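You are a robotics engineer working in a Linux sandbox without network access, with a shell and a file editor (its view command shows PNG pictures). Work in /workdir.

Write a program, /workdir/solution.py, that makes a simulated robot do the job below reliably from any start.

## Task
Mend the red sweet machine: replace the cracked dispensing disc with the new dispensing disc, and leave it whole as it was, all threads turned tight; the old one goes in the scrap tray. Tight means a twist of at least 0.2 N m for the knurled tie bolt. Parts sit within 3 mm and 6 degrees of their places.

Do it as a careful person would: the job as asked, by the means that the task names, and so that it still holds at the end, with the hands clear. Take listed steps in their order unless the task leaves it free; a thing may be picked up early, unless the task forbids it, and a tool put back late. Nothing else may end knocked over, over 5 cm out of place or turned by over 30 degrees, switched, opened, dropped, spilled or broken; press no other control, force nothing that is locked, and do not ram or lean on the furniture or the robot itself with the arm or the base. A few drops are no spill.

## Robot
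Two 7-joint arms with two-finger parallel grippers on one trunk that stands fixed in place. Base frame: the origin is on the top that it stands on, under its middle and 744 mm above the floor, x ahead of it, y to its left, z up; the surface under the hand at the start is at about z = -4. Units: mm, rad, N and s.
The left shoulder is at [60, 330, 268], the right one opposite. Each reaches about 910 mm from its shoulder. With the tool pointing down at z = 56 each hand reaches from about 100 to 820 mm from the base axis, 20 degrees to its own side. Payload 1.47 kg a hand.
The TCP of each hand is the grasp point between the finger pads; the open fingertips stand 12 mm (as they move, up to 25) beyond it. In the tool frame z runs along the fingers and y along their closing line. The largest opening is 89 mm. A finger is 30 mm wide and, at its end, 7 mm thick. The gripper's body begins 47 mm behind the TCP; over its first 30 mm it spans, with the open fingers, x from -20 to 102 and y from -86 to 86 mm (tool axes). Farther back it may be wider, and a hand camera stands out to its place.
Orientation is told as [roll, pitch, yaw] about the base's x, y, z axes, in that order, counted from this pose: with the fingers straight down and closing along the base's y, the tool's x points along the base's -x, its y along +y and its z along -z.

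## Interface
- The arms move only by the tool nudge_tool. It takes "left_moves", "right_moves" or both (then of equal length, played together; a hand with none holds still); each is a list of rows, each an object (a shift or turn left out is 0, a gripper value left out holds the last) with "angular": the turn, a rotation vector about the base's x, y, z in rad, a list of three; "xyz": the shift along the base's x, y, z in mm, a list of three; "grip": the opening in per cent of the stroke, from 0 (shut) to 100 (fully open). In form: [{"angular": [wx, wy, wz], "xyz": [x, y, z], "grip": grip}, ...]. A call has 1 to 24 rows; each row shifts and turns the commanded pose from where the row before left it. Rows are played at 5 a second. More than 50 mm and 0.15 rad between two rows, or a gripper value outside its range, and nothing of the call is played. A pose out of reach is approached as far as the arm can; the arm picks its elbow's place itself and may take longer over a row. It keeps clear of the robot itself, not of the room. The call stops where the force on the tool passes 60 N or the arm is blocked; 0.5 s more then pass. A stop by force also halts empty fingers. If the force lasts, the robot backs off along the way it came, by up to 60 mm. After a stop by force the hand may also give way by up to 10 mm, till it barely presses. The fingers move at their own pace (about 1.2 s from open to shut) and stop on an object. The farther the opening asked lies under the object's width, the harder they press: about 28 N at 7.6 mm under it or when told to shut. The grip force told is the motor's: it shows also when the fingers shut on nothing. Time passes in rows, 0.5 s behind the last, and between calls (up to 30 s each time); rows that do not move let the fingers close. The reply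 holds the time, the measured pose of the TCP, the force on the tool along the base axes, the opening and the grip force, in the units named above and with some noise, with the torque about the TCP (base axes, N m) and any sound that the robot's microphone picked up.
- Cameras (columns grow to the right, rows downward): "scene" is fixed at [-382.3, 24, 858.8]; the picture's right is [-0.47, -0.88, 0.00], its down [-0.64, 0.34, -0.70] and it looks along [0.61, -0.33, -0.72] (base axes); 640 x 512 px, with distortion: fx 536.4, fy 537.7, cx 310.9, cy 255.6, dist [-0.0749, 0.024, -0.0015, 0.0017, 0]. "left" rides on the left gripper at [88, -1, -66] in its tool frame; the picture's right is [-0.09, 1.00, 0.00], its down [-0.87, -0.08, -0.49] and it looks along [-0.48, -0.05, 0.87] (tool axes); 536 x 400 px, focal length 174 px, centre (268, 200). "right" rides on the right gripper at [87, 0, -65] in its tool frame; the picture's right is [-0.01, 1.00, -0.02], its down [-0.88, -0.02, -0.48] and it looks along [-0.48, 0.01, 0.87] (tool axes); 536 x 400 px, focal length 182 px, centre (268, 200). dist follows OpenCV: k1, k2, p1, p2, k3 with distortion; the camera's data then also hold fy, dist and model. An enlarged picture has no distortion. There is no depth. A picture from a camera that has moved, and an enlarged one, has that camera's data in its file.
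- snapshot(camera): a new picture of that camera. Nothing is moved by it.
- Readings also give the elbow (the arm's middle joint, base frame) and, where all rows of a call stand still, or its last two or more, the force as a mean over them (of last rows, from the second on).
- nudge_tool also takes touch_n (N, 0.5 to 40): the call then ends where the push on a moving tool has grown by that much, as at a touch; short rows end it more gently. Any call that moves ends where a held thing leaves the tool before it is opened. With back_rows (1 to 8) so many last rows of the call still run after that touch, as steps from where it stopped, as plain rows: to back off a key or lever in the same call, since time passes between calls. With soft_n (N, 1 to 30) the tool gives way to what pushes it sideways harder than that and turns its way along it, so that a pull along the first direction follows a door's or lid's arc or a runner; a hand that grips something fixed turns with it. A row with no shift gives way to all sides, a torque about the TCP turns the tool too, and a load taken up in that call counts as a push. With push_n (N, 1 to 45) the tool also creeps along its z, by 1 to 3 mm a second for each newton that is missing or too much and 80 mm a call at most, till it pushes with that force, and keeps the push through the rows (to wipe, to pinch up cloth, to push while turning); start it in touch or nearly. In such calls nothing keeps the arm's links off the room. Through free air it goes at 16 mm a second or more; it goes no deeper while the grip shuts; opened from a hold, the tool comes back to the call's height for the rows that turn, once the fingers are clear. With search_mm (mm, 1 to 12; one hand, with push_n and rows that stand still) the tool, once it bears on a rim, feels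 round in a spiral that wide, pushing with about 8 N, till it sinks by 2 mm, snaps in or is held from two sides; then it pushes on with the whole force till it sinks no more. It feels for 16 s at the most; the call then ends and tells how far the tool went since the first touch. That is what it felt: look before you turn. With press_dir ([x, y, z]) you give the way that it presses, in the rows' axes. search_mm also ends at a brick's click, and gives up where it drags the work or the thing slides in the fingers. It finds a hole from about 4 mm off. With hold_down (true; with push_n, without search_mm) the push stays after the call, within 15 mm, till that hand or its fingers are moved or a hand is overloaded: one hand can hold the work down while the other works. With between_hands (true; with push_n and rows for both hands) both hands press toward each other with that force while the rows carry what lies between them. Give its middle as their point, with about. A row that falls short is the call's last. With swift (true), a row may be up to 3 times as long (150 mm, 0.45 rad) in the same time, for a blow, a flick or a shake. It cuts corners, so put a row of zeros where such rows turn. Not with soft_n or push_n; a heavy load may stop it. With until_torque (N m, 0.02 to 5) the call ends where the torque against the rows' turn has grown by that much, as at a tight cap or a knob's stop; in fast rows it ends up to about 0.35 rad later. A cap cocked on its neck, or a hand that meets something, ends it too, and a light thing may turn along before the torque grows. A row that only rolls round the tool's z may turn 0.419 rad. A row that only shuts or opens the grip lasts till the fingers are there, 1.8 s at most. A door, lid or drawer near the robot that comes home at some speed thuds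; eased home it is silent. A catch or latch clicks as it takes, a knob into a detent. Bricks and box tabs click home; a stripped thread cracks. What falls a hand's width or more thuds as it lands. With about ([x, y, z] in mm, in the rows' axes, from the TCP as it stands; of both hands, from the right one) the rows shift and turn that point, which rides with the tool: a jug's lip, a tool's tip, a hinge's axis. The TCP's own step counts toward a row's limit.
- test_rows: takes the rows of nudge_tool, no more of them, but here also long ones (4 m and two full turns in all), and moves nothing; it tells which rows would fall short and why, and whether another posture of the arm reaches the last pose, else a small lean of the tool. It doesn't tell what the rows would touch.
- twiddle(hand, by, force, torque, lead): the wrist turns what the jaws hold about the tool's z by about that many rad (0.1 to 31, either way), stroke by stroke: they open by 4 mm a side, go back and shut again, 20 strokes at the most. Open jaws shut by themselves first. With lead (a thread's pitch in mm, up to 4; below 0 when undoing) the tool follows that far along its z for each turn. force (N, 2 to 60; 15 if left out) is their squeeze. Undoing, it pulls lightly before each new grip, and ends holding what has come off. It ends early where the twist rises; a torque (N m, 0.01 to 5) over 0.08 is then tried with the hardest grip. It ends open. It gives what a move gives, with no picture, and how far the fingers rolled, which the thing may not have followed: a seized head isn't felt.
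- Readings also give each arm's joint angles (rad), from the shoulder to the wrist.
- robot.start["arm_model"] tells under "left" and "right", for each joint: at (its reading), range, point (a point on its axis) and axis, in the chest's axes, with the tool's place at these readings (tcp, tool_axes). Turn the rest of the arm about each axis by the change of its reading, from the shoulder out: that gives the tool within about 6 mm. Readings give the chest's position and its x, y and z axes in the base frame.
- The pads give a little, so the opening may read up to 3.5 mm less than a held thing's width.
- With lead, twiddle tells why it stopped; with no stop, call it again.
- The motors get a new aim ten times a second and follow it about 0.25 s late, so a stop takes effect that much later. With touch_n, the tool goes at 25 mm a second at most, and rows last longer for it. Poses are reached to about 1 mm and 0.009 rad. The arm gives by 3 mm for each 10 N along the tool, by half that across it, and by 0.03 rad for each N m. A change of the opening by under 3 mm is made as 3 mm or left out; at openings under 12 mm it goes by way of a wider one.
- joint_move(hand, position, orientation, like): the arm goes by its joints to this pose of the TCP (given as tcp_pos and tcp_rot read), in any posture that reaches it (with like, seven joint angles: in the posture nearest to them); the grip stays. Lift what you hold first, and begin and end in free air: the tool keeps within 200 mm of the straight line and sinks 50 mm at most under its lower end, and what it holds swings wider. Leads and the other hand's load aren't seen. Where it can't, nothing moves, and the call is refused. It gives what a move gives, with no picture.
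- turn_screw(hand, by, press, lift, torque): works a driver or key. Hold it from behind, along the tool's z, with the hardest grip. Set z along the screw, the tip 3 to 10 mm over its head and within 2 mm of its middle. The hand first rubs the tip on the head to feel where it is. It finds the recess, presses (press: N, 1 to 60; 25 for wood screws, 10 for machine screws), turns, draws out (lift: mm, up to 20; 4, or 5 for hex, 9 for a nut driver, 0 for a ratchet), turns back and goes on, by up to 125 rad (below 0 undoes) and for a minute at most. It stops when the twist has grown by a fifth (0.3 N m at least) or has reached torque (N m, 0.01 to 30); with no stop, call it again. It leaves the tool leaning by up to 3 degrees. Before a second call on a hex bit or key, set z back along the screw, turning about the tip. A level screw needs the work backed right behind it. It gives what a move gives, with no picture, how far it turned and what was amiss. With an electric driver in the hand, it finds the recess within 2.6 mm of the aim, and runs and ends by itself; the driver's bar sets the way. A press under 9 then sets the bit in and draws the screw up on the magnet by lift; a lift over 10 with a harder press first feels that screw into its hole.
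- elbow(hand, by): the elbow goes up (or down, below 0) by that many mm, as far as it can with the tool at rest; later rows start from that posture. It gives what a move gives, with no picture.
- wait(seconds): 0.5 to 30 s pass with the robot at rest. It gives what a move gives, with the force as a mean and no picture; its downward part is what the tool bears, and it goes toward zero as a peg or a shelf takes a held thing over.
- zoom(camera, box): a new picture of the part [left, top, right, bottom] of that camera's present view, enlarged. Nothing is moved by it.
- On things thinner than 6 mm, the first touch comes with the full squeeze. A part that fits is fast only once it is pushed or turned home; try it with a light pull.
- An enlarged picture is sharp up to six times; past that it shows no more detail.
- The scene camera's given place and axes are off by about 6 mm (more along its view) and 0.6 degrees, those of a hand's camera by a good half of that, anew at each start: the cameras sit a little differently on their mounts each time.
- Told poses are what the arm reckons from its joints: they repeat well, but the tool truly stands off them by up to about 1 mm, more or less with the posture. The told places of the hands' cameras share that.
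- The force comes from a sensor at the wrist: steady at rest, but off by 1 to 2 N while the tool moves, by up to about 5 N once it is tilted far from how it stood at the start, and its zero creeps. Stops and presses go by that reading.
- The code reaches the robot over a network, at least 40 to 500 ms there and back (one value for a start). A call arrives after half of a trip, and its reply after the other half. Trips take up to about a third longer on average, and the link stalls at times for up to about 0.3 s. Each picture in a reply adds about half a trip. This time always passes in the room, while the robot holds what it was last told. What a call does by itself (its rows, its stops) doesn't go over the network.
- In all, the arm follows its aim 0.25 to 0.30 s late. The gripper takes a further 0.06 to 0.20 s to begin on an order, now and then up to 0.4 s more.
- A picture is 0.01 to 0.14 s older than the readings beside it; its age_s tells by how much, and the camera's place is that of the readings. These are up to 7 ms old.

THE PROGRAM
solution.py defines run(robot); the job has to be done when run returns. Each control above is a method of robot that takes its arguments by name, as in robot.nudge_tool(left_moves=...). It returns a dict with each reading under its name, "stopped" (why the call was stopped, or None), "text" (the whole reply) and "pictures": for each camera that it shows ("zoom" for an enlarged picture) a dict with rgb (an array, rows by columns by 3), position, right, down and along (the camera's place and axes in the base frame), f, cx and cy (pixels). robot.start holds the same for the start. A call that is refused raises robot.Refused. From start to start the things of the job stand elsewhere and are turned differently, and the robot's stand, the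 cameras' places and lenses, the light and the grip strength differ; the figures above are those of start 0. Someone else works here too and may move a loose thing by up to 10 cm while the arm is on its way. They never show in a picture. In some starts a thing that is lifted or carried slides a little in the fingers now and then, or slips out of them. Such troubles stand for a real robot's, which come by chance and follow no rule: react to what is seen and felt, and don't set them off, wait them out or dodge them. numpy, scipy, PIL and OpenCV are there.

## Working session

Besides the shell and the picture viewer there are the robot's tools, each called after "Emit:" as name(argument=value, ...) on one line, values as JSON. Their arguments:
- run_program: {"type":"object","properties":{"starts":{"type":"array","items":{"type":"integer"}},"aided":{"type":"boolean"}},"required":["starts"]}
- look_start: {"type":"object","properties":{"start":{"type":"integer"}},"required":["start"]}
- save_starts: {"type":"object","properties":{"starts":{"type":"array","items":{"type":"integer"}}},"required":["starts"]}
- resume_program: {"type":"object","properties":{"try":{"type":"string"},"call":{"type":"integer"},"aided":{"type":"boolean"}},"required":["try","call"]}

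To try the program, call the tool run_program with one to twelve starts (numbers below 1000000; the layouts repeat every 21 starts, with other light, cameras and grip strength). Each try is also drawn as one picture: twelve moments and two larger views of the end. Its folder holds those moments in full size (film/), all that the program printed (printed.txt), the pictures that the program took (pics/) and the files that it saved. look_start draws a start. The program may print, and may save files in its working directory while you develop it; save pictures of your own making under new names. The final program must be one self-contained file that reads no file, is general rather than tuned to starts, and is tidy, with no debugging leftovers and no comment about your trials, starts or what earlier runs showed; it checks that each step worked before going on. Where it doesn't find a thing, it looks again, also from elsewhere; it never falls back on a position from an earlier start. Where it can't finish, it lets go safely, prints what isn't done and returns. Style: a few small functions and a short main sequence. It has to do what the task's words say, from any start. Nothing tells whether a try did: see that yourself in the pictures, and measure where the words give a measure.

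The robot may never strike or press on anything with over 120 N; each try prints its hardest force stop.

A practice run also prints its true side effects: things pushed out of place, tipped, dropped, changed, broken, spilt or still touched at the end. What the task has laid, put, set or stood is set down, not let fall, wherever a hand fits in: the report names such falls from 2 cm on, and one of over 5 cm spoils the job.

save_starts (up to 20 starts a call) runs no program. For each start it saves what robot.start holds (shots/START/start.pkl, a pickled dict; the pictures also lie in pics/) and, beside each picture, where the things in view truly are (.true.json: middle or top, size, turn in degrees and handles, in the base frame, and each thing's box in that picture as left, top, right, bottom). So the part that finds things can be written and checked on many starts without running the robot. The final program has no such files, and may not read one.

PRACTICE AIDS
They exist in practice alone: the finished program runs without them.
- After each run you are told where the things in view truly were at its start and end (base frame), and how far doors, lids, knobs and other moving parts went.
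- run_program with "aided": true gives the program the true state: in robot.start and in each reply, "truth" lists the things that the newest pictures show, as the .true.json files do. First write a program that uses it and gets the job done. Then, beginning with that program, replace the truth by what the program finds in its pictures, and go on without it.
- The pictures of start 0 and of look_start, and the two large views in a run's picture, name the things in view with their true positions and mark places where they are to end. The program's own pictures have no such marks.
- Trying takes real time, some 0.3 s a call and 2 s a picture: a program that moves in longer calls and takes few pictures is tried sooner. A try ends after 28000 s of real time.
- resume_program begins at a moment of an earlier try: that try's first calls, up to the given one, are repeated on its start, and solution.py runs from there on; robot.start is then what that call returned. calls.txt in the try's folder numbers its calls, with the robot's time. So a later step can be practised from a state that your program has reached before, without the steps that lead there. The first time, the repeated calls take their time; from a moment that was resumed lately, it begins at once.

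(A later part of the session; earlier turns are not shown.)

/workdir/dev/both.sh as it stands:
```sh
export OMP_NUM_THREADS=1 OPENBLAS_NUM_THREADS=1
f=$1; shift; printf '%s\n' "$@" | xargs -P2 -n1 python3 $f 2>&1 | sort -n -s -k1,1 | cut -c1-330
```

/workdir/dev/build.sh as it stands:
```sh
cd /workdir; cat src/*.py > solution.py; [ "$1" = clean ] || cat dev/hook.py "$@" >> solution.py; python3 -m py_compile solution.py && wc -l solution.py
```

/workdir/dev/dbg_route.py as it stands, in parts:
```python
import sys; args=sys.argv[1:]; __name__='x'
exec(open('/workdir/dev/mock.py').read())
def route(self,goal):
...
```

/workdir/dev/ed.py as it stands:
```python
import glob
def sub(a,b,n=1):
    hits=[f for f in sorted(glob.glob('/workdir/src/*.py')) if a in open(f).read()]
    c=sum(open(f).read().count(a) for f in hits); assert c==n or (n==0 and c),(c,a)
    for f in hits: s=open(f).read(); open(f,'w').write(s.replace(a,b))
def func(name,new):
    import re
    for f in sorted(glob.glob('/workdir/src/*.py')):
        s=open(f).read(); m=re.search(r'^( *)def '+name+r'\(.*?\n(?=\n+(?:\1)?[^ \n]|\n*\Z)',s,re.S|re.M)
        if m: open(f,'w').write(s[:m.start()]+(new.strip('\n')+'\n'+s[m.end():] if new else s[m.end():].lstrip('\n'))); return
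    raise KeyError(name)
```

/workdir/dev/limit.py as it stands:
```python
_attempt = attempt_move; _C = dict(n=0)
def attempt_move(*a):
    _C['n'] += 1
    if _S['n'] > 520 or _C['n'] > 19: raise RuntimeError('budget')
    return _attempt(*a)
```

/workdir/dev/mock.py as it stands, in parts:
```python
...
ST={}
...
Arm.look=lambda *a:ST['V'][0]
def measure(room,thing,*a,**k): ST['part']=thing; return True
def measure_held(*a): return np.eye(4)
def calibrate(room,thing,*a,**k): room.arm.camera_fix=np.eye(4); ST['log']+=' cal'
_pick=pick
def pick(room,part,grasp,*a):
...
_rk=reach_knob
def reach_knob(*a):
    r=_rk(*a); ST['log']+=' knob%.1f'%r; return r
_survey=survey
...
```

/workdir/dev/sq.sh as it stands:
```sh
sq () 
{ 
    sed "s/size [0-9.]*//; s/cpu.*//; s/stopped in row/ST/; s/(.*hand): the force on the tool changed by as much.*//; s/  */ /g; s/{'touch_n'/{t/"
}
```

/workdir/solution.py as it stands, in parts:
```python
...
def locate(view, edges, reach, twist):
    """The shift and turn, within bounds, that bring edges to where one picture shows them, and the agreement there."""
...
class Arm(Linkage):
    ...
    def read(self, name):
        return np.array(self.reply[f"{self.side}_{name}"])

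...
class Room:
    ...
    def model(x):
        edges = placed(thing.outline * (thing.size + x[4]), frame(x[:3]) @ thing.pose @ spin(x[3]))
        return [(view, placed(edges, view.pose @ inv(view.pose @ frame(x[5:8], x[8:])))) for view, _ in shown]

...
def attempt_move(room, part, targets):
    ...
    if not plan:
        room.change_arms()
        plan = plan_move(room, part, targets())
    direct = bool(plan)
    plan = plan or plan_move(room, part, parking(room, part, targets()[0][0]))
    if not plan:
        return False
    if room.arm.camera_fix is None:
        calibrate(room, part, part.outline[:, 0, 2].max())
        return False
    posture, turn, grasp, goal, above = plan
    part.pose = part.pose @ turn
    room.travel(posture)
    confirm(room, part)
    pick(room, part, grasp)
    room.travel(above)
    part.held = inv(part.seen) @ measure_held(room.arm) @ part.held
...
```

Emit:
run_program(starts=[0,1,2,3,5,6,9,10], aided=true)

```text
start 0: the program ran to its end; ended at 50 s after 16 calls; force stops 0; side effects: none; picture: runs/016_start0/film.png
truly, at the start (base frame, mm): sweet machine body middle [177.0, -164.0, 50.0], turned -53.0 degrees; new dispensing disc middle [90.0, -470.0, 9.0], turned 84.0 degrees; brush plate middle [184.0, -159.0, 99.0], turned -53.0 degrees; globe collar middle [184.0, -159.0, 91.0], turned -53.0 degrees; sweet machine globe middle [184.0, -159.0, 137.0], turned -53.0 degrees; sweet machine lid middle [184.0, -159.0, 188.0], turned -53.0 degrees; knurled tie bolt middle [184.0, -159.0, 156.0], turned -53.0 degrees; cracked dispensing disc middle [184.0, -159.0, 88.0], turned -53.0 degrees; gum scrap top [273.0, -561.0, 0.0], turned -74.0 degrees; leaflet middle [461.0, -29.0, 139.0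], turned -70.0 degrees; scrap tray middle [273.0, -561.0, 11.0], turned -74.0 degrees
truly, at the end (base frame, mm): sweet machine body middle [177.0, -164.0, 50.0], turned -53.0 degrees; new dispensing disc middle [90.0, -470.0, 9.0], turned 84.0 degrees; brush plate middle [184.0, -159.0, 99.0], turned -53.0 degrees; globe collar middle [184.0, -159.0, 91.0], turned -53.0 degrees; sweet machine globe middle [184.0, -159.0, 137.0], turned -53.0 degrees; sweet machine lid middle [184.0, -159.0, 188.0], turned -53.0 degrees; knurled tie bolt middle [184.0, -159.0, 156.0], turned -53.0 degrees; cracked dispensing disc middle [184.0, -159.0, 88.0], turned -53.0 degrees; gum scrap top [273.0, -561.0, 0.0], turned -74.0 degrees; scrap tray middle [273.0, -561.0, 11.0], turned -74.0 degrees
Traceback (most recent call last):
  File "solution.py", line 1177, in run
    try: _run(_Robot(robot))
         ~~~~^^^^^^^^^^^^^^^
  File "solution.py", line 1111, in run
    mend(room)
    ~~~~^^^^^^
  File "solution.py", line 1093, in mend
    get_ready(room)
    ~~~~~~~~~^^^^^^
  File "solution.py", line 1088, in get_ready
    calibrate(room, room.machine, 230, .05)
    ~~~~~~~~~^^^^^^^^^^^^^^^^^^^^^^^^^^^^^^
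  File "solution.py", line 1156, in f
    c = _time.process_time(); r = g(room, *a, **k); c = _time.process_time() - c
                                  ~^^^^^^^^^^^^^^^
TypeError: calibrate() takes from 2 to 3 positional arguments but 4 were given

calls 16 t 49.5 cpu 29

start 1: the program ran to its end; ended at 51 s after 16 calls; force stops 0; side effects: none; picture: runs/016_start1/film.png
truly, at the start (base frame, mm): sweet machine body middle [440.0, -162.0, 54.0], turned 131.0 degrees; new dispensing disc middle [291.0, -65.0, 9.0], turned -139.0 degrees; brush plate middle [434.0, -168.0, 108.0], turned 131.0 degrees; globe collar middle [434.0, -168.0, 99.0], turned 131.0 degrees; sweet machine globe middle [434.0, -168.0, 150.0], turned 131.0 degrees; sweet machine lid middle [434.0, -168.0, 206.0], turned 131.0 degrees; knurled tie bolt middle [434.0, -168.0, 170.0], turned 131.0 degrees; cracked dispensing disc middle [434.0, -168.0, 96.0], turned 131.0 degrees; gum scrap top [139.0, 87.0, -2.0], turned 140.0 degrees; bolt stand middle [289.0, 239.0, 25.0], turned 170.0 degrees
truly, at the end (base frame, mm): sweet machine body middle [440.0, -162.0, 54.0], turned 131.0 degrees; new dispensing disc middle [291.0, -65.0, 9.0], turned -139.0 degrees; brush plate middle [434.0, -168.0, 108.0], turned 131.0 degrees; globe collar middle [434.0, -168.0, 99.0], turned 131.0 degrees; sweet machine globe middle [434.0, -168.0, 150.0], turned 131.0 degrees; sweet machine lid middle [434.0, -168.0, 206.0], turned 131.0 degrees; knurled tie bolt middle [434.0, -168.0, 170.0], turned 131.0 degrees; cracked dispensing disc middle [434.0, -168.0, 96.0], turned 131.0 degrees; gum scrap top [139.0, 87.0, -2.0], turned 140.0 degrees
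Traceback (most recent call last):
  File "solution.py", line 1177, in run
    try: _run(_Robot(robot))
         ~~~~^^^^^^^^^^^^^^^
  File "solution.py", line 1111, in run
    mend(room)
    ~~~~^^^^^^
  File "solution.py", line 1093, in mend
    get_ready(room)
    ~~~~~~~~~^^^^^^
  File "solution.py", line 1088, in get_ready
    calibrate(room, room.machine, 230, .05)
    ~~~~~~~~~^^^^^^^^^^^^^^^^^^^^^^^^^^^^^^
  File "solution.py", line 1156, in f
    c = _time.process_time(); r = g(room, *a, **k); c = _time.process_time() - c
                                  ~^^^^^^^^^^^^^^^
TypeError: calibrate() takes from 2 to 3 positional arguments but 4 were given

calls 16 t 50.4 cpu 29

start 2: the program ran to its end; ended at 50 s after 16 calls; force stops 0; side effects: none; picture: runs/016_start2/film.png
truly, at the start (base frame, mm): sweet machine body middle [420.0, -193.0, 55.0], turned 167.0 degrees; new dispensing disc middle [349.0, 72.0, 11.0], turned -166.0 degrees; brush plate middle [418.0, -202.0, 109.0], turned 167.0 degrees; globe collar middle [418.0, -202.0, 100.0], turned 167.0 degrees; sweet machine globe middle [418.0, -202.0, 151.0], turned 167.0 degrees; sweet machine lid middle [418.0, -202.0, 206.0], turned 167.0 degrees; knurled tie bolt middle [418.0, -202.0, 171.0], turned 167.0 degrees; cracked dispensing disc middle [418.0, -202.0, 97.0], turned 167.0 degrees; gum scrap top [95.0, 154.0, 1.0], turned 113.0 degrees; leaflet middle [313.0, -521.0, 124.0], turned 129.0 degrees
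truly, at the end (base frame, mm): sweet machine body middle [420.0, -193.0, 55.0], turned 167.0 degrees; new dispensing disc middle [349.0, 72.0, 11.0], turned -166.0 degrees; brush plate middle [418.0, -202.0, 109.0], turned 167.0 degrees; globe collar middle [418.0, -202.0, 100.0], turned 167.0 degrees; sweet machine globe middle [418.0, -202.0, 151.0], turned 167.0 degrees; sweet machine lid middle [418.0, -202.0, 206.0], turned 167.0 degrees; knurled tie bolt middle [418.0, -202.0, 171.0], turned 167.0 degrees; cracked dispensing disc middle [418.0, -202.0, 97.0], turned 167.0 degrees; gum scrap top [95.0, 154.0, 1.0], turned 113.0 degrees; leaflet middle [313.0, -521.0, 124.0], turned 129.0 degrees; label feeder middle [-355.0, 656.0, 34.0], turned 128.0 degrees
Traceback (most recent call last):
  File "solution.py", line 1177, in run
    try: _run(_Robot(robot))
         ~~~~^^^^^^^^^^^^^^^
  File "solution.py", line 1111, in run
    mend(room)
    ~~~~^^^^^^
  File "solution.py", line 1093, in mend
    get_ready(room)
    ~~~~~~~~~^^^^^^
  File "solution.py", line 1088, in get_ready
    calibrate(room, room.machine, 230, .05)
    ~~~~~~~~~^^^^^^^^^^^^^^^^^^^^^^^^^^^^^^
  File "solution.py", line 1156, in f
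    c = _time.process_time(); r = g(room, *a, **k); c = _time.process_time() - c
                                  ~^^^^^^^^^^^^^^^
TypeError: calibrate() takes from 2 to 3 positional arguments but 4 were given

calls 16 t 49.7 cpu 29

start 3: the program ran to its end; ended at 46 s after 15 calls; force stops 0; side effects: none; picture: runs/016_start3/film.png
truly, at the start (base frame, mm): sweet machine body middle [179.0, 169.0, 53.0], turned -137.0 degrees; new dispensing disc middle [27.0, 115.0, 10.0], turned 85.0 degrees; brush plate middle [185.0, 163.0, 105.0], turned -137.0 degrees; globe collar middle [185.0, 163.0, 96.0], turned -137.0 degrees; sweet machine globe middle [185.0, 163.0, 146.0], turned -137.0 degrees; sweet machine lid middle [185.0, 163.0, 200.0], turned -137.0 degrees; knurled tie bolt middle [185.0, 163.0, 165.0], turned -137.0 degrees; cracked dispensing disc middle [185.0, 163.0, 94.0], turned -137.0 degrees; gum scrap top [256.0, -139.0, 0.0], turned -76.0 degrees; scrap tray middle [256.0, -139.0, 12.0], turned -76.0 degrees; leaflet middle [515.0, 525.0, 133.0], turned -89.0 degrees
truly, at the end (base frame, mm): sweet machine body middle [179.0, 169.0, 53.0], turned -137.0 degrees; new dispensing disc middle [27.0, 115.0, 10.0], turned 85.0 degrees; brush plate middle [185.0, 163.0, 105.0], turned -137.0 degrees; globe collar middle [185.0, 163.0, 96.0], turned -137.0 degrees; sweet machine globe middle [185.0, 163.0, 146.0], turned -137.0 degrees; sweet machine lid middle [185.0, 163.0, 200.0], turned -137.0 degrees; knurled tie bolt middle [185.0, 163.0, 165.0], turned -137.0 degrees; cracked dispensing disc middle [185.0, 163.0, 94.0], turned -137.0 degrees; gum scrap top [256.0, -139.0, 0.0], turned -76.0 degrees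; scrap tray middle [256.0, -139.0, 12.0], turned -76.0 degrees
Traceback (most recent call last):
  File "solution.py", line 1177, in run
    try: _run(_Robot(robot))
         ~~~~^^^^^^^^^^^^^^^
  File "solution.py", line 1111, in run
    mend(room)
    ~~~~^^^^^^
  File "solution.py", line 1093, in mend
    get_ready(room)
    ~~~~~~~~~^^^^^^
  File "solution.py", line 1088, in get_ready
    calibrate(room, room.machine, 230, .05)
    ~~~~~~~~~^^^^^^^^^^^^^^^^^^^^^^^^^^^^^^
  File "solution.py", line 1156, in f
    c = _time.process_time(); r = g(room, *a, **k); c = _time.process_time() - c
                                  ~^^^^^^^^^^^^^^^
TypeError: calibrate() takes from 2 to 3 positional arguments but 4 were given

calls 15 t 45.8 cpu 27

start 5: the program ran to its end; ended at 52 s after 15 calls; force stops 0; side effects: none; picture: runs/016_start5/film.png
truly, at the start (base frame, mm): sweet machine body middle [155.0, 160.0, 49.0], turned -71.0 degrees; new dispensing disc middle [-36.0, 143.0, 9.0], turned -111.0 degrees; brush plate middle [162.0, 162.0, 98.0], turned -71.0 degrees; globe collar middle [162.0, 162.0, 90.0], turned -71.0 degrees; sweet machine globe middle [162.0, 162.0, 136.0], turned -71.0 degrees; sweet machine lid middle [162.0, 162.0, 187.0], turned -71.0 degrees; knurled tie bolt middle [162.0, 162.0, 154.0], turned -71.0 degrees; cracked dispensing disc middle [162.0, 162.0, 87.0], turned -71.0 degrees; gum scrap top [176.0, -129.0, -1.0], turned -72.0 degrees; leaflet middle [468.0, 421.0, 130.0], turned -93.0 degrees
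truly, at the end (base frame, mm): sweet machine body middle [155.0, 160.0, 49.0], turned -71.0 degrees; new dispensing disc middle [-36.0, 143.0, 9.0], turned -111.0 degrees; brush plate middle [162.0, 162.0, 98.0], turned -71.0 degrees; globe collar middle [162.0, 162.0, 90.0], turned -71.0 degrees; sweet machine globe middle [162.0, 162.0, 136.0], turned -71.0 degrees; sweet machine lid middle [162.0, 162.0, 187.0], turned -71.0 degrees; knurled tie bolt middle [162.0, 162.0, 154.0], turned -71.0 degrees; cracked dispensing disc middle [162.0, 162.0, 87.0], turned -71.0 degrees; gum scrap top [176.0, -129.0, -1.0], turned -72.0 degrees
Traceback (most recent call last):
  File "solution.py", line 1177, in run
    try: _run(_Robot(robot))
         ~~~~^^^^^^^^^^^^^^^
  File "solution.py", line 1111, in run
    mend(room)
    ~~~~^^^^^^
  File "solution.py", line 1093, in mend
    get_ready(room)
    ~~~~~~~~~^^^^^^
  File "solution.py", line 1088, in get_ready
    calibrate(room, room.machine, 230, .05)
    ~~~~~~~~~^^^^^^^^^^^^^^^^^^^^^^^^^^^^^^
  File "solution.py", line 1156, in f
    c = _time.process_time(); r = g(room, *a, **k); c = _time.process_time() - c
                                  ~^^^^^^^^^^^^^^^
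TypeError: calibrate() takes from 2 to 3 positional arguments but 4 were given

calls 15 t 51.5 cpu 28

start 6: the program ran to its end; ended at 53 s after 17 calls; force stops 0; side effects: none; picture: runs/016_start6/film.png
truly, at the start (base frame, mm): sweet machine body middle [588.0, 271.0, 45.0], turned 152.0 degrees; new dispensing disc middle [378.0, 247.0, 4.0], turned -49.0 degrees; brush plate middle [584.0, 263.0, 96.0], turned 152.0 degrees; globe collar middle [584.0, 263.0, 87.0], turned 152.0 degrees; sweet machine globe middle [584.0, 263.0, 135.0], turned 152.0 degrees; sweet machine lid middle [584.0, 263.0, 187.0], turned 152.0 degrees; knurled tie bolt middle [584.0, 263.0, 153.0], turned 152.0 degrees; cracked dispensing disc middle [584.0, 263.0, 84.0], turned 152.0 degrees; gum scrap top [186.0, 91.0, -6.0], turned -167.0 degrees; bolt stand middle [186.0, 296.0, 23.0], turned 65.0 degrees; scrap tray middle [186.0, 91.0, 4.0], turned -167.0 degrees; leaflet middle [702.0, -85.0, 130.0], turned 173.0 degrees
truly, at the end (base frame, mm): sweet machine body middle [588.0, 271.0, 45.0], turned 152.0 degrees; new dispensing disc middle [378.0, 247.0, 4.0], turned -49.0 degrees; brush plate middle [584.0, 263.0, 96.0], turned 152.0 degrees; globe collar middle [584.0, 263.0, 87.0], turned 152.0 degrees; sweet machine globe middle [584.0, 263.0, 135.0], turned 152.0 degrees; sweet machine lid middle [584.0, 263.0, 187.0], turned 152.0 degrees; knurled tie bolt middle [584.0, 263.0, 153.0], turned 152.0 degrees; cracked dispensing disc middle [584.0, 263.0, 84.0], turned 152.0 degrees; gum scrap top [186.0, 91.0, -6.0], turned -167.0 degrees; bolt stand middle [186.0, 296.0, 23.0], turned 65.0 degrees
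Traceback (most recent call last):
  File "solution.py", line 1177, in run
    try: _run(_Robot(robot))
         ~~~~^^^^^^^^^^^^^^^
  File "solution.py", line 1111, in run
    mend(room)
    ~~~~^^^^^^
  File "solution.py", line 1093, in mend
    get_ready(room)
    ~~~~~~~~~^^^^^^
  File "solution.py", line 1088, in get_ready
    calibrate(room, room.machine, 230, .05)
    ~~~~~~~~~^^^^^^^^^^^^^^^^^^^^^^^^^^^^^^
  File "solution.py", line 1156, in f
    c = _time.process_time(); r = g(room, *a, **k); c = _time.process_time() - c
                                  ~^^^^^^^^^^^^^^^
TypeError: calibrate() takes from 2 to 3 positional arguments but 4 were given

calls 17 t 53.3 cpu 28

start 9: the program ran to its end; ended at 49 s after 15 calls; force stops 0; side effects: none; picture: runs/016_start9/film.png
truly, at the start (base frame, mm): sweet machine body middle [472.0, 49.0, 52.0], turned 31.0 degrees; new dispensing disc middle [527.0, 387.0, 9.0], turned 62.0 degrees; brush plate middle [468.0, 57.0, 106.0], turned 31.0 degrees; globe collar middle [468.0, 57.0, 96.0], turned 31.0 degrees; sweet machine globe middle [468.0, 57.0, 147.0], turned 31.0 degrees; sweet machine lid middle [468.0, 57.0, 202.0], turned 31.0 degrees; knurled tie bolt middle [468.0, 57.0, 166.0], turned 31.0 degrees; cracked dispensing disc middle [468.0, 57.0, 94.0], turned 31.0 degrees; gum scrap top [391.0, 531.0, -2.0], turned 101.0 degrees; leaflet middle [218.0, 23.0, 136.0], turned 78.0 degrees
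truly, at the end (base frame, mm): sweet machine body middle [472.0, 49.0, 52.0], turned 31.0 degrees; new dispensing disc middle [527.0, 387.0, 9.0], turned 62.0 degrees; brush plate middle [468.0, 57.0, 106.0], turned 31.0 degrees; globe collar middle [468.0, 57.0, 96.0], turned 31.0 degrees; sweet machine globe middle [468.0, 57.0, 147.0], turned 31.0 degrees; sweet machine lid middle [468.0, 57.0, 202.0], turned 31.0 degrees; knurled tie bolt middle [468.0, 57.0, 166.0], turned 31.0 degrees; cracked dispensing disc middle [468.0, 57.0, 94.0], turned 31.0 degrees; gum scrap top [391.0, 531.0, -2.0], turned 101.0 degrees
Traceback (most recent call last):
  File "solution.py", line 1177, in run
    try: _run(_Robot(robot))
         ~~~~^^^^^^^^^^^^^^^
  File "solution.py", line 1111, in run
    mend(room)
    ~~~~^^^^^^
  File "solution.py", line 1093, in mend
    get_ready(room)
    ~~~~~~~~~^^^^^^
  File "solution.py", line 1088, in get_ready
    calibrate(room, room.machine, 230, .05)
    ~~~~~~~~~^^^^^^^^^^^^^^^^^^^^^^^^^^^^^^
  File "solution.py", line 1156, in f
    c = _time.process_time(); r = g(room, *a, **k); c = _time.process_time() - c
                                  ~^^^^^^^^^^^^^^^
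TypeError: calibrate() takes from 2 to 3 positional arguments but 4 were given

calls 15 t 48.6 cpu 28

start 10: the program ran to its end; ended at 47 s after 16 calls; force stops 0; side effects: none; picture: runs/016_start10/film.png
truly, at the start (base frame, mm): sweet machine body middle [311.0, -73.0, 48.0], turned 44.0 degrees; new dispensing disc middle [308.0, 145.0, 5.0], turned -172.0 degrees; brush plate middle [305.0, -67.0, 100.0], turned 44.0 degrees; globe collar middle [305.0, -67.0, 91.0], turned 44.0 degrees; sweet machine globe middle [305.0, -67.0, 140.0], turned 44.0 degrees; sweet machine lid middle [305.0, -67.0, 194.0], turned 44.0 degrees; knurled tie bolt middle [305.0, -67.0, 159.0], turned 44.0 degrees; cracked dispensing disc middle [305.0, -67.0, 88.0], turned 44.0 degrees; gum scrap top [116.0, 107.0, -5.0], turned 120.0 degrees
truly, at the end (base frame, mm): sweet machine body middle [311.0, -73.0, 48.0], turned 44.0 degrees; new dispensing disc middle [308.0, 145.0, 5.0], turned -172.0 degrees; brush plate middle [305.0, -67.0, 100.0], turned 44.0 degrees; globe collar middle [305.0, -67.0, 91.0], turned 44.0 degrees; sweet machine globe middle [305.0, -67.0, 140.0], turned 44.0 degrees; sweet machine lid middle [305.0, -67.0, 194.0], turned 44.0 degrees; knurled tie bolt middle [305.0, -67.0, 159.0], turned 44.0 degrees; cracked dispensing disc middle [305.0, -67.0, 88.0], turned 44.0 degrees; gum scrap top [116.0, 107.0, -5.0], turned 120.0 degrees
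Traceback (most recent call last):
  File "solution.py", line 1177, in run
    try: _run(_Robot(robot))
         ~~~~^^^^^^^^^^^^^^^
  File "solution.py", line 1111, in run
    mend(room)
    ~~~~^^^^^^
  File "solution.py", line 1093, in mend
    get_ready(room)
    ~~~~~~~~~^^^^^^
  File "solution.py", line 1088, in get_ready
    calibrate(room, room.machine, 230, .05)
    ~~~~~~~~~^^^^^^^^^^^^^^^^^^^^^^^^^^^^^^
  File "solution.py", line 1156, in f
    c = _time.process_time(); r = g(room, *a, **k); c = _time.process_time() - c
                                  ~^^^^^^^^^^^^^^^
TypeError: calibrate() takes from 2 to 3 positional arguments but 4 were given

calls 16 t 47.4 cpu 28
```

```bash
cd /workdir; python3 - <<'EOF'
import sys; sys.path.insert(0,'dev')
from ed import *
sub('calibrate(room, room.machine, 230, .05)','calibrate(room, room.machine, .05)')
sub('calibrate(room, part, part.outline[:, 0, 2].max())','calibrate(room, part)')
s=open('dev/mock.py').read()
a=s.index('def measure(room'); b=s.index('_pick=pick')
s=s[:a]+'''def locate(view,edges,reach,twist): assert len(edges)>20; return np.eye(4),1
def refine(model,spread,slacks,shown=None): model(spread*0); ST['log']+=' cal'*bool(shown); return spread*0
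'''+s[b:]
s=s.replace("    r=_rk(*a);","    ST['part']=a[0].bolt; r=_rk(*a);")
open('dev/mock.py','w').write(s)
EOF
bash dev/build.sh dev/limit.py; bash dev/both.sh dev/mock.py 51 44; python3 -m pyflakes solution.py 2>&1 | head
```

```text
1186 solution.py
44  cal knob5.8 R:tie-50 R:lid0 R:glo0 R:col0 R:bru0 R:cra0 R:new0 R:bru0 R:col0 R:glo0 R:lid0 R:tie-50 knob-5.8 | jumps 42 rad 62 cpu 22
51  cal knob5.8 L:tie-50 L:lid0 L:glo0 L:col0 L:bru0 L:cra0 L:new0 L:bru0 L:col0 L:glo0 L:lid0 L:tie-50 knob-5.8 | jumps 46 rad 41 cpu 22
python3.13: No module named pyflakes
```

Emit:
run_program(starts=[0,1,2,3,5,6,9,10], aided=true)

```text
start 0: the program ran to its end; ended at 627 s after 354 calls; force stops 0; side effects: none; picture: runs/017_start0/film.png
truly, at the start (base frame, mm): sweet machine body middle [177.0, -164.0, 50.0], turned -53.0 degrees; new dispensing disc middle [90.0, -470.0, 9.0], turned 84.0 degrees; brush plate middle [184.0, -159.0, 99.0], turned -53.0 degrees; globe collar middle [184.0, -159.0, 91.0], turned -53.0 degrees; sweet machine globe middle [184.0, -159.0, 137.0], turned -53.0 degrees; sweet machine lid middle [184.0, -159.0, 188.0], turned -53.0 degrees; knurled tie bolt middle [184.0, -159.0, 156.0], turned -53.0 degrees; cracked dispensing disc middle [184.0, -159.0, 88.0], turned -53.0 degrees; gum scrap top [273.0, -561.0, 0.0], turned -74.0 degrees; leaflet middle [461.0, -29.0, 139.0], turned -70.0 degrees; scrap tray middle [273.0, -561.0, 11.0], turned -74.0 degrees
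truly, at the end (base frame, mm): sweet machine body middle [178.0, -163.0, 50.0], turned -55.0 degrees; new dispensing disc middle [184.0, -159.0, 88.0], turned -175.0 degrees; brush plate middle [185.0, -158.0, 100.0], turned -54.0 degrees; globe collar middle [184.0, -159.0, 91.0], turned -26.0 degrees; sweet machine globe middle [183.0, -159.0, 137.0], turned -55.0 degrees; sweet machine lid middle [184.0, -158.0, 188.0], turned -47.0 degrees; knurled tie bolt middle [184.0, -159.0, 155.0], turned 103.0 degrees; cracked dispensing disc middle [269.0, -554.0, 14.0], turned -151.0 degrees; gum scrap top [273.0, -561.0, 0.0], turned -74.0 degrees
Trying again: the robot refuses every way that was tried.
Trying again: the collar slipped out of the fingers.
Trying again: the lid is not where it should be.
calls 345 t 626.9 cpu 71

start 1: the program ran to its end; ended at 607 s after 311 calls; force stops 0; side effects: none; picture: runs/017_start1/film.png
truly, at the start (base frame, mm): sweet machine body middle [440.0, -162.0, 54.0], turned 131.0 degrees; new dispensing disc middle [291.0, -65.0, 9.0], turned -139.0 degrees; brush plate middle [434.0, -168.0, 108.0], turned 131.0 degrees; globe collar middle [434.0, -168.0, 99.0], turned 131.0 degrees; sweet machine globe middle [434.0, -168.0, 150.0], turned 131.0 degrees; sweet machine lid middle [434.0, -168.0, 206.0], turned 131.0 degrees; knurled tie bolt middle [434.0, -168.0, 170.0], turned 131.0 degrees; cracked dispensing disc middle [434.0, -168.0, 96.0], turned 131.0 degrees; gum scrap top [139.0, 87.0, -2.0], turned 140.0 degrees; bolt stand middle [289.0, 239.0, 25.0], turned 170.0 degrees
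truly, at the end (base frame, mm): sweet machine body middle [440.0, -162.0, 54.0], turned 131.0 degrees; new dispensing disc middle [435.0, -168.0, 96.0], turned -108.0 degrees; brush plate middle [434.0, -168.0, 108.0], turned 133.0 degrees; globe collar middle [434.0, -166.0, 99.0], turned 131.0 degrees; sweet machine globe middle [433.0, -167.0, 150.0], turned 135.0 degrees; sweet machine lid middle [434.0, -167.0, 206.0], turned 133.0 degrees; knurled tie bolt middle [434.0, -168.0, 170.0], turned 161.0 degrees; cracked dispensing disc middle [139.0, 86.0, 13.0], turned -179.0 degrees; gum scrap top [139.0, 88.0, -2.0], turned 141.0 degrees
calls 311 t 606.5 cpu 66

start 2: the program ran to its end; ended at 605 s after 330 calls; force stops 0; side effects: none; picture: runs/017_start2/film.png
truly, at the start (base frame, mm): sweet machine body middle [420.0, -193.0, 55.0], turned 167.0 degrees; new dispensing disc middle [349.0, 72.0, 11.0], turned -166.0 degrees; brush plate middle [418.0, -202.0, 109.0], turned 167.0 degrees; globe collar middle [418.0, -202.0, 100.0], turned 167.0 degrees; sweet machine globe middle [418.0, -202.0, 151.0], turned 167.0 degrees; sweet machine lid middle [418.0, -202.0, 206.0], turned 167.0 degrees; knurled tie bolt middle [418.0, -202.0, 171.0], turned 167.0 degrees; cracked dispensing disc middle [418.0, -202.0, 97.0], turned 167.0 degrees; gum scrap top [95.0, 154.0, 1.0], turned 113.0 degrees; leaflet middle [313.0, -521.0, 124.0], turned 129.0 degrees
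truly, at the end (base frame, mm): sweet machine body middle [420.0, -193.0, 55.0], turned 167.0 degrees; new dispensing disc middle [418.0, -202.0, 97.0], turned 167.0 degrees; brush plate middle [418.0, -202.0, 110.0], turned 166.0 degrees; globe collar middle [417.0, -201.0, 100.0], turned 169.0 degrees; sweet machine globe middle [418.0, -202.0, 151.0], turned 164.0 degrees; sweet machine lid middle [417.0, -201.0, 206.0], turned 166.0 degrees; knurled tie bolt middle [418.0, -202.0, 171.0], turned 112.0 degrees; cracked dispensing disc middle [94.0, 154.0, 16.0], turned -152.0 degrees; gum scrap top [95.0, 154.0, 1.0], turned 113.0 degrees; label feeder middle [-355.0, 656.0, 34.0], turned 128.0 degrees
Trying again: the new disc slipped out of the fingers.
Trying again: the fingers did not close on the brush plate.
Trying again: the brush plate is not where it should be.
The job is not finished: stopped (right hand): the arm was blocked; the commanded pose is now the measured one.
calls 330 t 605.0 cpu 71

start 3: the program ran to its end; ended at 66 s after 32 calls; force stops 0; side effects: none; picture: runs/017_start3/film.png
truly, at the start (base frame, mm): sweet machine body middle [179.0, 169.0, 53.0], turned -137.0 degrees; new dispensing disc middle [27.0, 115.0, 10.0], turned 85.0 degrees; brush plate middle [185.0, 163.0, 105.0], turned -137.0 degrees; globe collar middle [185.0, 163.0, 96.0], turned -137.0 degrees; sweet machine globe middle [185.0, 163.0, 146.0], turned -137.0 degrees; sweet machine lid middle [185.0, 163.0, 200.0], turned -137.0 degrees; knurled tie bolt middle [185.0, 163.0, 165.0], turned -137.0 degrees; cracked dispensing disc middle [185.0, 163.0, 94.0], turned -137.0 degrees; gum scrap top [256.0, -139.0, 0.0], turned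 -76.0 degrees; scrap tray middle [256.0, -139.0, 12.0], turned -76.0 degrees; leaflet middle [515.0, 525.0, 133.0], turned -89.0 degrees
truly, at the end (base frame, mm): sweet machine body middle [179.0, 169.0, 53.0], turned -137.0 degrees; new dispensing disc middle [27.0, 115.0, 10.0], turned 85.0 degrees; brush plate middle [185.0, 163.0, 105.0], turned -137.0 degrees; globe collar middle [185.0, 163.0, 96.0], turned -137.0 degrees; sweet machine globe middle [185.0, 163.0, 146.0], turned -137.0 degrees; sweet machine lid middle [185.0, 163.0, 200.0], turned -137.0 degrees; knurled tie bolt middle [185.0, 163.0, 165.0], turned -137.0 degrees; cracked dispensing disc middle [185.0, 163.0, 94.0], turned -137.0 degrees; gum scrap top [256.0, -139.0, 0.0], turned -76.0 degrees; bolt stand middle [88.0, -128.0, 25.0], turned -126.0 degrees
The job is not finished: the knob is out of reach.
calls 32 t 65.9 cpu 30

start 5: the program ran to its end; ended at 67 s after 27 calls; force stops 0; side effects: none; picture: runs/017_start5/film.png
truly, at the start (base frame, mm): sweet machine body middle [155.0, 160.0, 49.0], turned -71.0 degrees; new dispensing disc middle [-36.0, 143.0, 9.0], turned -111.0 degrees; brush plate middle [162.0, 162.0, 98.0], turned -71.0 degrees; globe collar middle [162.0, 162.0, 90.0], turned -71.0 degrees; sweet machine globe middle [162.0, 162.0, 136.0], turned -71.0 degrees; sweet machine lid middle [162.0, 162.0, 187.0], turned -71.0 degrees; knurled tie bolt middle [162.0, 162.0, 154.0], turned -71.0 degrees; cracked dispensing disc middle [162.0, 162.0, 87.0], turned -71.0 degrees; gum scrap top [176.0, -129.0, -1.0], turned -72.0 degrees; leaflet middle [468.0, 421.0, 130.0], turned -93.0 degrees
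truly, at the end (base frame, mm): sweet machine body middle [155.0, 160.0, 49.0], turned -71.0 degrees; new dispensing disc middle [-36.0, 143.0, 9.0], turned -111.0 degrees; brush plate middle [162.0, 162.0, 98.0], turned -71.0 degrees; globe collar middle [162.0, 162.0, 90.0], turned -71.0 degrees; sweet machine globe middle [162.0, 162.0, 136.0], turned -71.0 degrees; sweet machine lid middle [162.0, 162.0, 187.0], turned -71.0 degrees; knurled tie bolt middle [162.0, 162.0, 154.0], turned -71.0 degrees; cracked dispensing disc middle [162.0, 162.0, 87.0], turned -71.0 degrees; gum scrap top [176.0, -129.0, -1.0], turned -72.0 degrees; scrap tray middle [176.0, -129.0, 10.0], turned -72.0 degrees
The job is not finished: the knob is out of reach.
calls 27 t 65.8 cpu 31

start 6: the program ran to its end; ended at 739 s after 386 calls; force stops 0; side effects: none; picture: runs/017_start6/film.png
truly, at the start (base frame, mm): sweet machine body middle [588.0, 271.0, 45.0], turned 152.0 degrees; new dispensing disc middle [378.0, 247.0, 4.0], turned -49.0 degrees; brush plate middle [584.0, 263.0, 96.0], turned 152.0 degrees; globe collar middle [584.0, 263.0, 87.0], turned 152.0 degrees; sweet machine globe middle [584.0, 263.0, 135.0], turned 152.0 degrees; sweet machine lid middle [584.0, 263.0, 187.0], turned 152.0 degrees; knurled tie bolt middle [584.0, 263.0, 153.0], turned 152.0 degrees; cracked dispensing disc middle [584.0, 263.0, 84.0], turned 152.0 degrees; gum scrap top [186.0, 91.0, -6.0], turned -167.0 degrees; bolt stand middle [186.0, 296.0, 23.0], turned 65.0 degrees; scrap tray middle [186.0, 91.0, 4.0], turned -167.0 degrees; leaflet middle [702.0, -85.0, 130.0], turned 173.0 degrees
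truly, at the end (base frame, mm): sweet machine body middle [589.0, 271.0, 45.0], turned 151.0 degrees; new dispensing disc middle [586.0, 263.0, 84.0], turned -88.0 degrees; brush plate middle [586.0, 263.0, 96.0], turned 151.0 degrees; globe collar middle [585.0, 263.0, 87.0], turned 153.0 degrees; sweet machine globe middle [586.0, 263.0, 135.0], turned 152.0 degrees; sweet machine lid middle [586.0, 263.0, 187.0], turned 149.0 degrees; knurled tie bolt middle [586.0, 263.0, 153.0], turned -173.0 degrees; cracked dispensing disc middle [189.0, 90.0, 8.0], turned 68.0 degrees; gum scrap top [186.0, 91.0, -6.0], turned -167.0 degrees
Trying again: the lid does not go into its seat.
calls 386 t 738.7 cpu 64

start 9: the program ran to its end; ended at 630 s after 322 calls; force stops 0; side effects: none; picture: runs/017_start9/film.png
truly, at the start (base frame, mm): sweet machine body middle [472.0, 49.0, 52.0], turned 31.0 degrees; new dispensing disc middle [527.0, 387.0, 9.0], turned 62.0 degrees; brush plate middle [468.0, 57.0, 106.0], turned 31.0 degrees; globe collar middle [468.0, 57.0, 96.0], turned 31.0 degrees; sweet machine globe middle [468.0, 57.0, 147.0], turned 31.0 degrees; sweet machine lid middle [468.0, 57.0, 202.0], turned 31.0 degrees; knurled tie bolt middle [468.0, 57.0, 166.0], turned 31.0 degrees; cracked dispensing disc middle [468.0, 57.0, 94.0], turned 31.0 degrees; gum scrap top [391.0, 531.0, -2.0], turned 101.0 degrees; leaflet middle [218.0, 23.0, 136.0], turned 78.0 degrees
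truly, at the end (base frame, mm): sweet machine body middle [472.0, 49.0, 52.0], turned 31.0 degrees; new dispensing disc middle [468.0, 57.0, 94.0], turned -88.0 degrees; brush plate middle [468.0, 57.0, 106.0], turned 31.0 degrees; globe collar middle [468.0, 56.0, 96.0], turned 33.0 degrees; sweet machine globe middle [469.0, 56.0, 147.0], turned 31.0 degrees; sweet machine lid middle [468.0, 57.0, 202.0], turned 30.0 degrees; knurled tie bolt middle [468.0, 57.0, 166.0], turned 34.0 degrees; cracked dispensing disc middle [386.0, 527.0, 12.0], turned 82.0 degrees; gum scrap top [391.0, 531.0, -2.0], turned 101.0 degrees
Trying again: the fingers did not close on the brush plate.
Trying again: the brush plate is not where it should be.
calls 318 t 630.0 cpu 66

start 10: the program ran to its end; ended at 553 s after 302 calls; force stops 0; side effects: none; picture: runs/017_start10/film.png
truly, at the start (base frame, mm): sweet machine body middle [311.0, -73.0, 48.0], turned 44.0 degrees; new dispensing disc middle [308.0, 145.0, 5.0], turned -172.0 degrees; brush plate middle [305.0, -67.0, 100.0], turned 44.0 degrees; globe collar middle [305.0, -67.0, 91.0], turned 44.0 degrees; sweet machine globe middle [305.0, -67.0, 140.0], turned 44.0 degrees; sweet machine lid middle [305.0, -67.0, 194.0], turned 44.0 degrees; knurled tie bolt middle [305.0, -67.0, 159.0], turned 44.0 degrees; cracked dispensing disc middle [305.0, -67.0, 88.0], turned 44.0 degrees; gum scrap top [116.0, 107.0, -5.0], turned 120.0 degrees
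truly, at the end (base frame, mm): sweet machine body middle [311.0, -73.0, 48.0], turned 44.0 degrees; new dispensing disc middle [305.0, -66.0, 88.0], turned 164.0 degrees; brush plate middle [305.0, -67.0, 100.0], turned 44.0 degrees; globe collar middle [304.0, -67.0, 91.0], turned 41.0 degrees; sweet machine globe middle [304.0, -66.0, 140.0], turned 44.0 degrees; sweet machine lid middle [305.0, -67.0, 194.0], turned 44.0 degrees; knurled tie bolt middle [305.0, -67.0, 159.0], turned 22.0 degrees; cracked dispensing disc middle [114.0, 105.0, 9.0], turned 20.0 degrees; gum scrap top [116.0, 107.0, -5.0], turned 120.0 degrees; leaflet middle [431.0, -544.0, 120.0], turned 121.0 degrees
calls 302 t 552.8 cpu 71
```

```bash
cd /workdir; source dev/sq.sh; sed -n '/= tighten/,$p' runs/017_start1/log.txt | grep -v " end " | grep "until\|TEXT\|measure" | sq | cut -c1-330 | awk 'NR<4 || NR>9'; for s in 0 2 6 9 10; do echo "-- $s"; sed -n '/= tighten/,$p' runs/017_start$s/log.txt | grep "until" | sq | sed "s/{'push.*}//" | cut -c1-130 | tail -3; done; grep -B4 "PRINT The job" runs/017_start2/log.txt | sq | cut -c1-200;  grep -h -A1 "calibrate" runs/017*/log.txt | sed 's/moved [^]]*]//; s/  */ /g' | grep -v '^--' | paste - - | cut -c1-220
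```

```text
269 493.9 measure lid True score 0.46 [ 433.53 -165.38 186.13] yaw -0.0 moved [-1.54 3.25 -0.02] err [0.53 0.62 0.34] true yaw 133.0 tilt 0 z [186.0, 226.0] 
273 503.8 . nudge r 20r [0. 0. 0.] -5.80 {'push_n': 3, 'until_torque': 0.3} > [ 434. -168. 257.2] F [ 1.5 -5.7 1.4] T [0.02 0. 0.01] w 29.9 
273 503.8 . TEXT ["right joints allow a turn about the tool's z of: [0.698, -6.283]"]
293 555.0 . nudge r 24r [0. 0. 0.] -2.84 {'push_n': 3, 'until_torque': 0.3} > [ 434.6 -168. 254.7] F [-1.2 -4.2 2.3] T [0. 0.01 0. ] w 29.9 
293 555.0 . TEXT ["right joints allow a turn about the tool's z of: [3.491, -3.316]"]
294 560.5 . nudge r 24r [0. 0. 0.] -2.84 {'push_n': 3, 'until_torque': 0.3} > [ 433.4 -167.7 254.3] F [-4.7 -5.5 3.9] T [-0.12 0.22 0. ] w 29.9 
294 560.5 . TEXT ["right joints allow a turn about the tool's z of: [0.698, -6.283]"]
295 561.5 . nudge r 1r [0. 0. 0.] -0.12 {'push_n': 3, 'until_torque': 0.3} > [ 433.3 -167.7 254.3] F [-3.2 -5.5 1.9] T [-0.08 0.15 0. ] w 29.9 
295 561.5 . TEXT ["right joints allow a turn about the tool's z of: [0.698, -6.283]"]
300 574.9 . nudge r 24r [0. 0. 0.] -2.84 {'push_n': 3, 'until_torque': 0.3} > [ 434.4 -167.4 253.8] F [-0.9 -4.1 2.2] T [-0.03 -0.01 0.01] w 30.4 
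300 574.9 . TEXT ["right joints allow a turn about the tool's z of: [3.491, -3.316]"]
301 580.5 . nudge r 24r [0. 0. 0.] -2.84 {'push_n': 3, 'until_torque': 0.3} > [ 433.5 -167.9 253.3] F [-4.6 -5.2 3.9] T [-0.3 0.03 0.01] w 30.4 
301 580.5 . TEXT ["right joints allow a turn about the tool's z of: [0.698, -6.283]"]
302 581.5 . nudge r 1r [0. 0. 0.] -0.12 {'push_n': 3, 'until_torque': 0.3} > [ 433.5 -167.8 253.2] F [-4.7 -5.6 4. ] T [-0.01 0.08 0.01] w 30.4 
302 581.5 . TEXT ["right joints allow a turn about the tool's z of: [0.698, -6.283]"]
307 595.0 . nudge r 24r [0. 0. 0.] -2.84 {'push_n': 3, 'until_torque': 0.3} > [ 434.4 -167.5 252.8] F [ 2.4 -4.9 1. ] T [-0.03 0. 0. ] w 30.4 
307 595.0 . TEXT ["right joints allow a turn about the tool's z of: [3.491, -3.316]"]
308 600.9 . nudge r 24r [0. 0. 0.] -2.84 {'push_n': 3, 'until_torque': 0.3} > [ 433.6 -167.7 252.1] F [0.4 0.3 0. ] T [-0.11 -0.02 -0.18] w 30.4 ST 24 (right hand): the torque grew by the amount asked; the commanded pose is now the measured one 
308 600.9 . TEXT ["right joints allow a turn about the tool's z of: [0.698, -6.283]", 'ST 24 (right hand): the torque grew by the amount asked; the commanded pose is now the measured one']
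-- 0
335 608.5 . nudge r 24r [0. 0. 0.] -2.84  > [ 183.8 -157.9 231.8] F [-0.1 -0.3 2.6] T [-0.04 0.01 0.26] w 27.6 
336 609.4 . nudge r 1r [0. 0. 0.] -0.12  > [ 183.7 -158.5 231.4] F [-0.4 -0.8 3.4] T [-0.05 0.01 0.22] w 27.1 
341 618.4 . nudge r 24r [0. 0. 0.] -2.84  > [ 185.2 -157.9 234.9] F [-0.3 0.1 0. ] T [-0.03 0.02 -0.18] w 27.1 ST 3 (right hand): 
-- 2
319 583.5 . nudge r 24r [0. 0. 0.] -2.84  > [ 416.4 -202.1 253.6] F [-0.1 -2. 3.5] T [-0.2 0.02 0.04] w 30.0 
320 584.4 . nudge r 1r [0. 0. 0.] -0.12  > [ 416.3 -202. 253.5] F [ 0.2 -1.5 3.3] T [-0.21 0.01 0.05] w 30.0 
325 594.2 . nudge r 24r [0. 0. 0.] -2.84  > [ 416.8 -200.8 252.9] F [0.7 1.4 1.6] T [-0.22 0.09 -0.18] w 30.0 ST 7 (right hand): t
-- 6
377 715.7 . nudge l 1r [0. 0. 0.] -0.12  > [586.1 263.9 231.3] F [-0.7 0.5 2.3] T [ 0.16 -0.08 0.01] w 27.9 
382 729.6 . nudge l 24r [0. 0. 0.] -2.84  > [585.3 264.2 232.1] F [-3. 0.8 3.1] T [0.06 0.04 0. ] w 27.9 
383 733.2 . nudge l 24r [0. 0. 0.] -2.84  > [585.6 263.8 231.9] F [-0.2 -0.4 1.1] T [ 0.04 0.01 -0.17] w 27.9 ST 11 (left hand): t
-- 9
309 611.6 . nudge l 24r [0. 0. 0.] -2.84  > [466.3 56.9 249.7] F [-2.4 -0.7 2.7] T [0.02 0.02 0.02] w 29.6 
310 612.6 . nudge l 1r [0. 0. 0.] -0.12  > [466.4 57. 249.7] F [-2.2 -0.9 3.2] T [0.03 0.03 0.02] w 29.6 
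315 624.7 . nudge l 24r [0. 0. 0.] -2.84  > [467.9 57.2 249.3] F [-0.5 0.4 1.5] T [-0.16 -0.24 -0.26] w 29.6 ST 15 (left hand): th
-- 10
293 534.4 . nudge r 24r [0. 0. 0.] -2.84  > [304.4 -67.2 239.9] F [ 0.4 -0.8 3.4] T [0.02 0.1 0.21] w 29.2 
294 535.2 . nudge r 1r [0. 0. 0.] -0.12  > [304.4 -67.1 239.9] F [-0.3 -0.5 3.1] T [-0.02 -0.01 0.3 ] w 29.2 
299 543.4 . nudge r 24r [0. 0. 0.] -2.84  > [304.3 -66.8 240.1] F [0.7 0.5 0.3] T [ 0.07 0.06 -0.25] w 28.9 ST 3 (right hand): the
327 596.8 . nudge r 3r [ 0. 0. 100.] 0.00 > [ 416.5 -201.4 353.2] F [0.3 1. 0.5] T [-0.17 0.04 0.01] w 42.8 
328 599.8 . joint r [ 0.52 -0.04 0.94 1.61 -0.5 2.02 -2.67] > [215.8 3.2 415.1] F [0.1 1.1 0.4] T [-0.12 0.05 -0.07] w 42.8 
329 601.9 . joint r [ 1.58 -0.36 0.12 1.49 -0.3 2.09 -3.05] > [ 90.9 -50.1 537.4] F [0.3 1.1 0.4] T [-0.16 0.05 -0.04] w 42.8 
330 605.0 . joint r [ 1.42 0.31 1.43 1.98 -0.14 2.65 -2.22] > [ -77.6 -220.9 380.5] F [0.5 0.9 0.3] T [-0.02 0.04 -0.12] w 42.8 stopped (right hand): the arm was blocked; the commanded pose is now the
330 605.0 PRINT The job is not finished: stopped (right hand): the arm was blocked; the commanded pose is now the measured one.
 28 63.2 calibrate machine None score 0.62 [ 183.72 -160.01 -3.95] yaw -0.0 size 0.946 err [-0.28 -1.01 0.05] size 0.948 cpu 2.4	 28 63.2 camera [0.93 3.64 3.81] [-0.62 -0.23 0.65]
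 30 67.2 calibrate machine None score 0.58 [ 433.82 -168.09 -4.51] yaw -0.0 size 1.036 err [-0.18 -0.09 0.49] size 1.042 cpu 2.7	 30 67.2 camera [-0.43 3.7 1.46] [-0.1 -0.13 -0.09]
 28 60.6 calibrate machine None score 0.63 [304.39 -66.62 -8.09] yaw -0.0 size 0.999 err [-0.61 0.38 0.91] size 0.999 cpu 2.3	 28 60.6 camera [-1.75 0.69 0.88] [-0.4 -0.34 -0.33]
 28 65.4 calibrate machine None score 0.61 [ 417.73 -201.57 -2.63] yaw -0.0 size 1.030 err [-0.27 0.43 0.37] size 1.027 cpu 2.3	 28 65.4 camera [-3.77 2.12 -3.87] [-0.12 -0.09 -0.4 ]
 32 65.9 calibrate machine None score 0.57 [186.34 163.01 -3.78] yaw -0.0 size 1.001 err [1.34 0.01 0.22] size 1.006 cpu 2.8	 32 65.9 camera [-1.68 -0.49 4.53] [ 0.01 -0.15 -0.01]
 27 65.8 calibrate machine None score 0.68 [161.86 161.37 -6.25] yaw -0.0 size 0.947 err [-0.14 -0.63 -1.25] size 0.948 cpu 2.8	 27 65.8 camera [-0.94 3.76 5.21] [ 0.44 -0.11 0.91]
 29 70.2 calibrate machine None score 0.61 [584.25 263.99 -10.25] yaw -0.0 size 0.966 err [ 0.25 0.99 -0.25] size 0.970 cpu 2.4	 29 70.2 camera [ 1.13 -1.7 -1.89] [-0.37 -0.19 0.47]
 27 66.6 calibrate machine None score 0.56 [467.17 56.44 -4.85] yaw -0.0 size 1.021 err [-0.83 -0.56 1.15] size 1.020 cpu 2.4	 27 66.6 camera [-1.01 -1.51 5.69] [-0.34 0.14 -0.24]
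```

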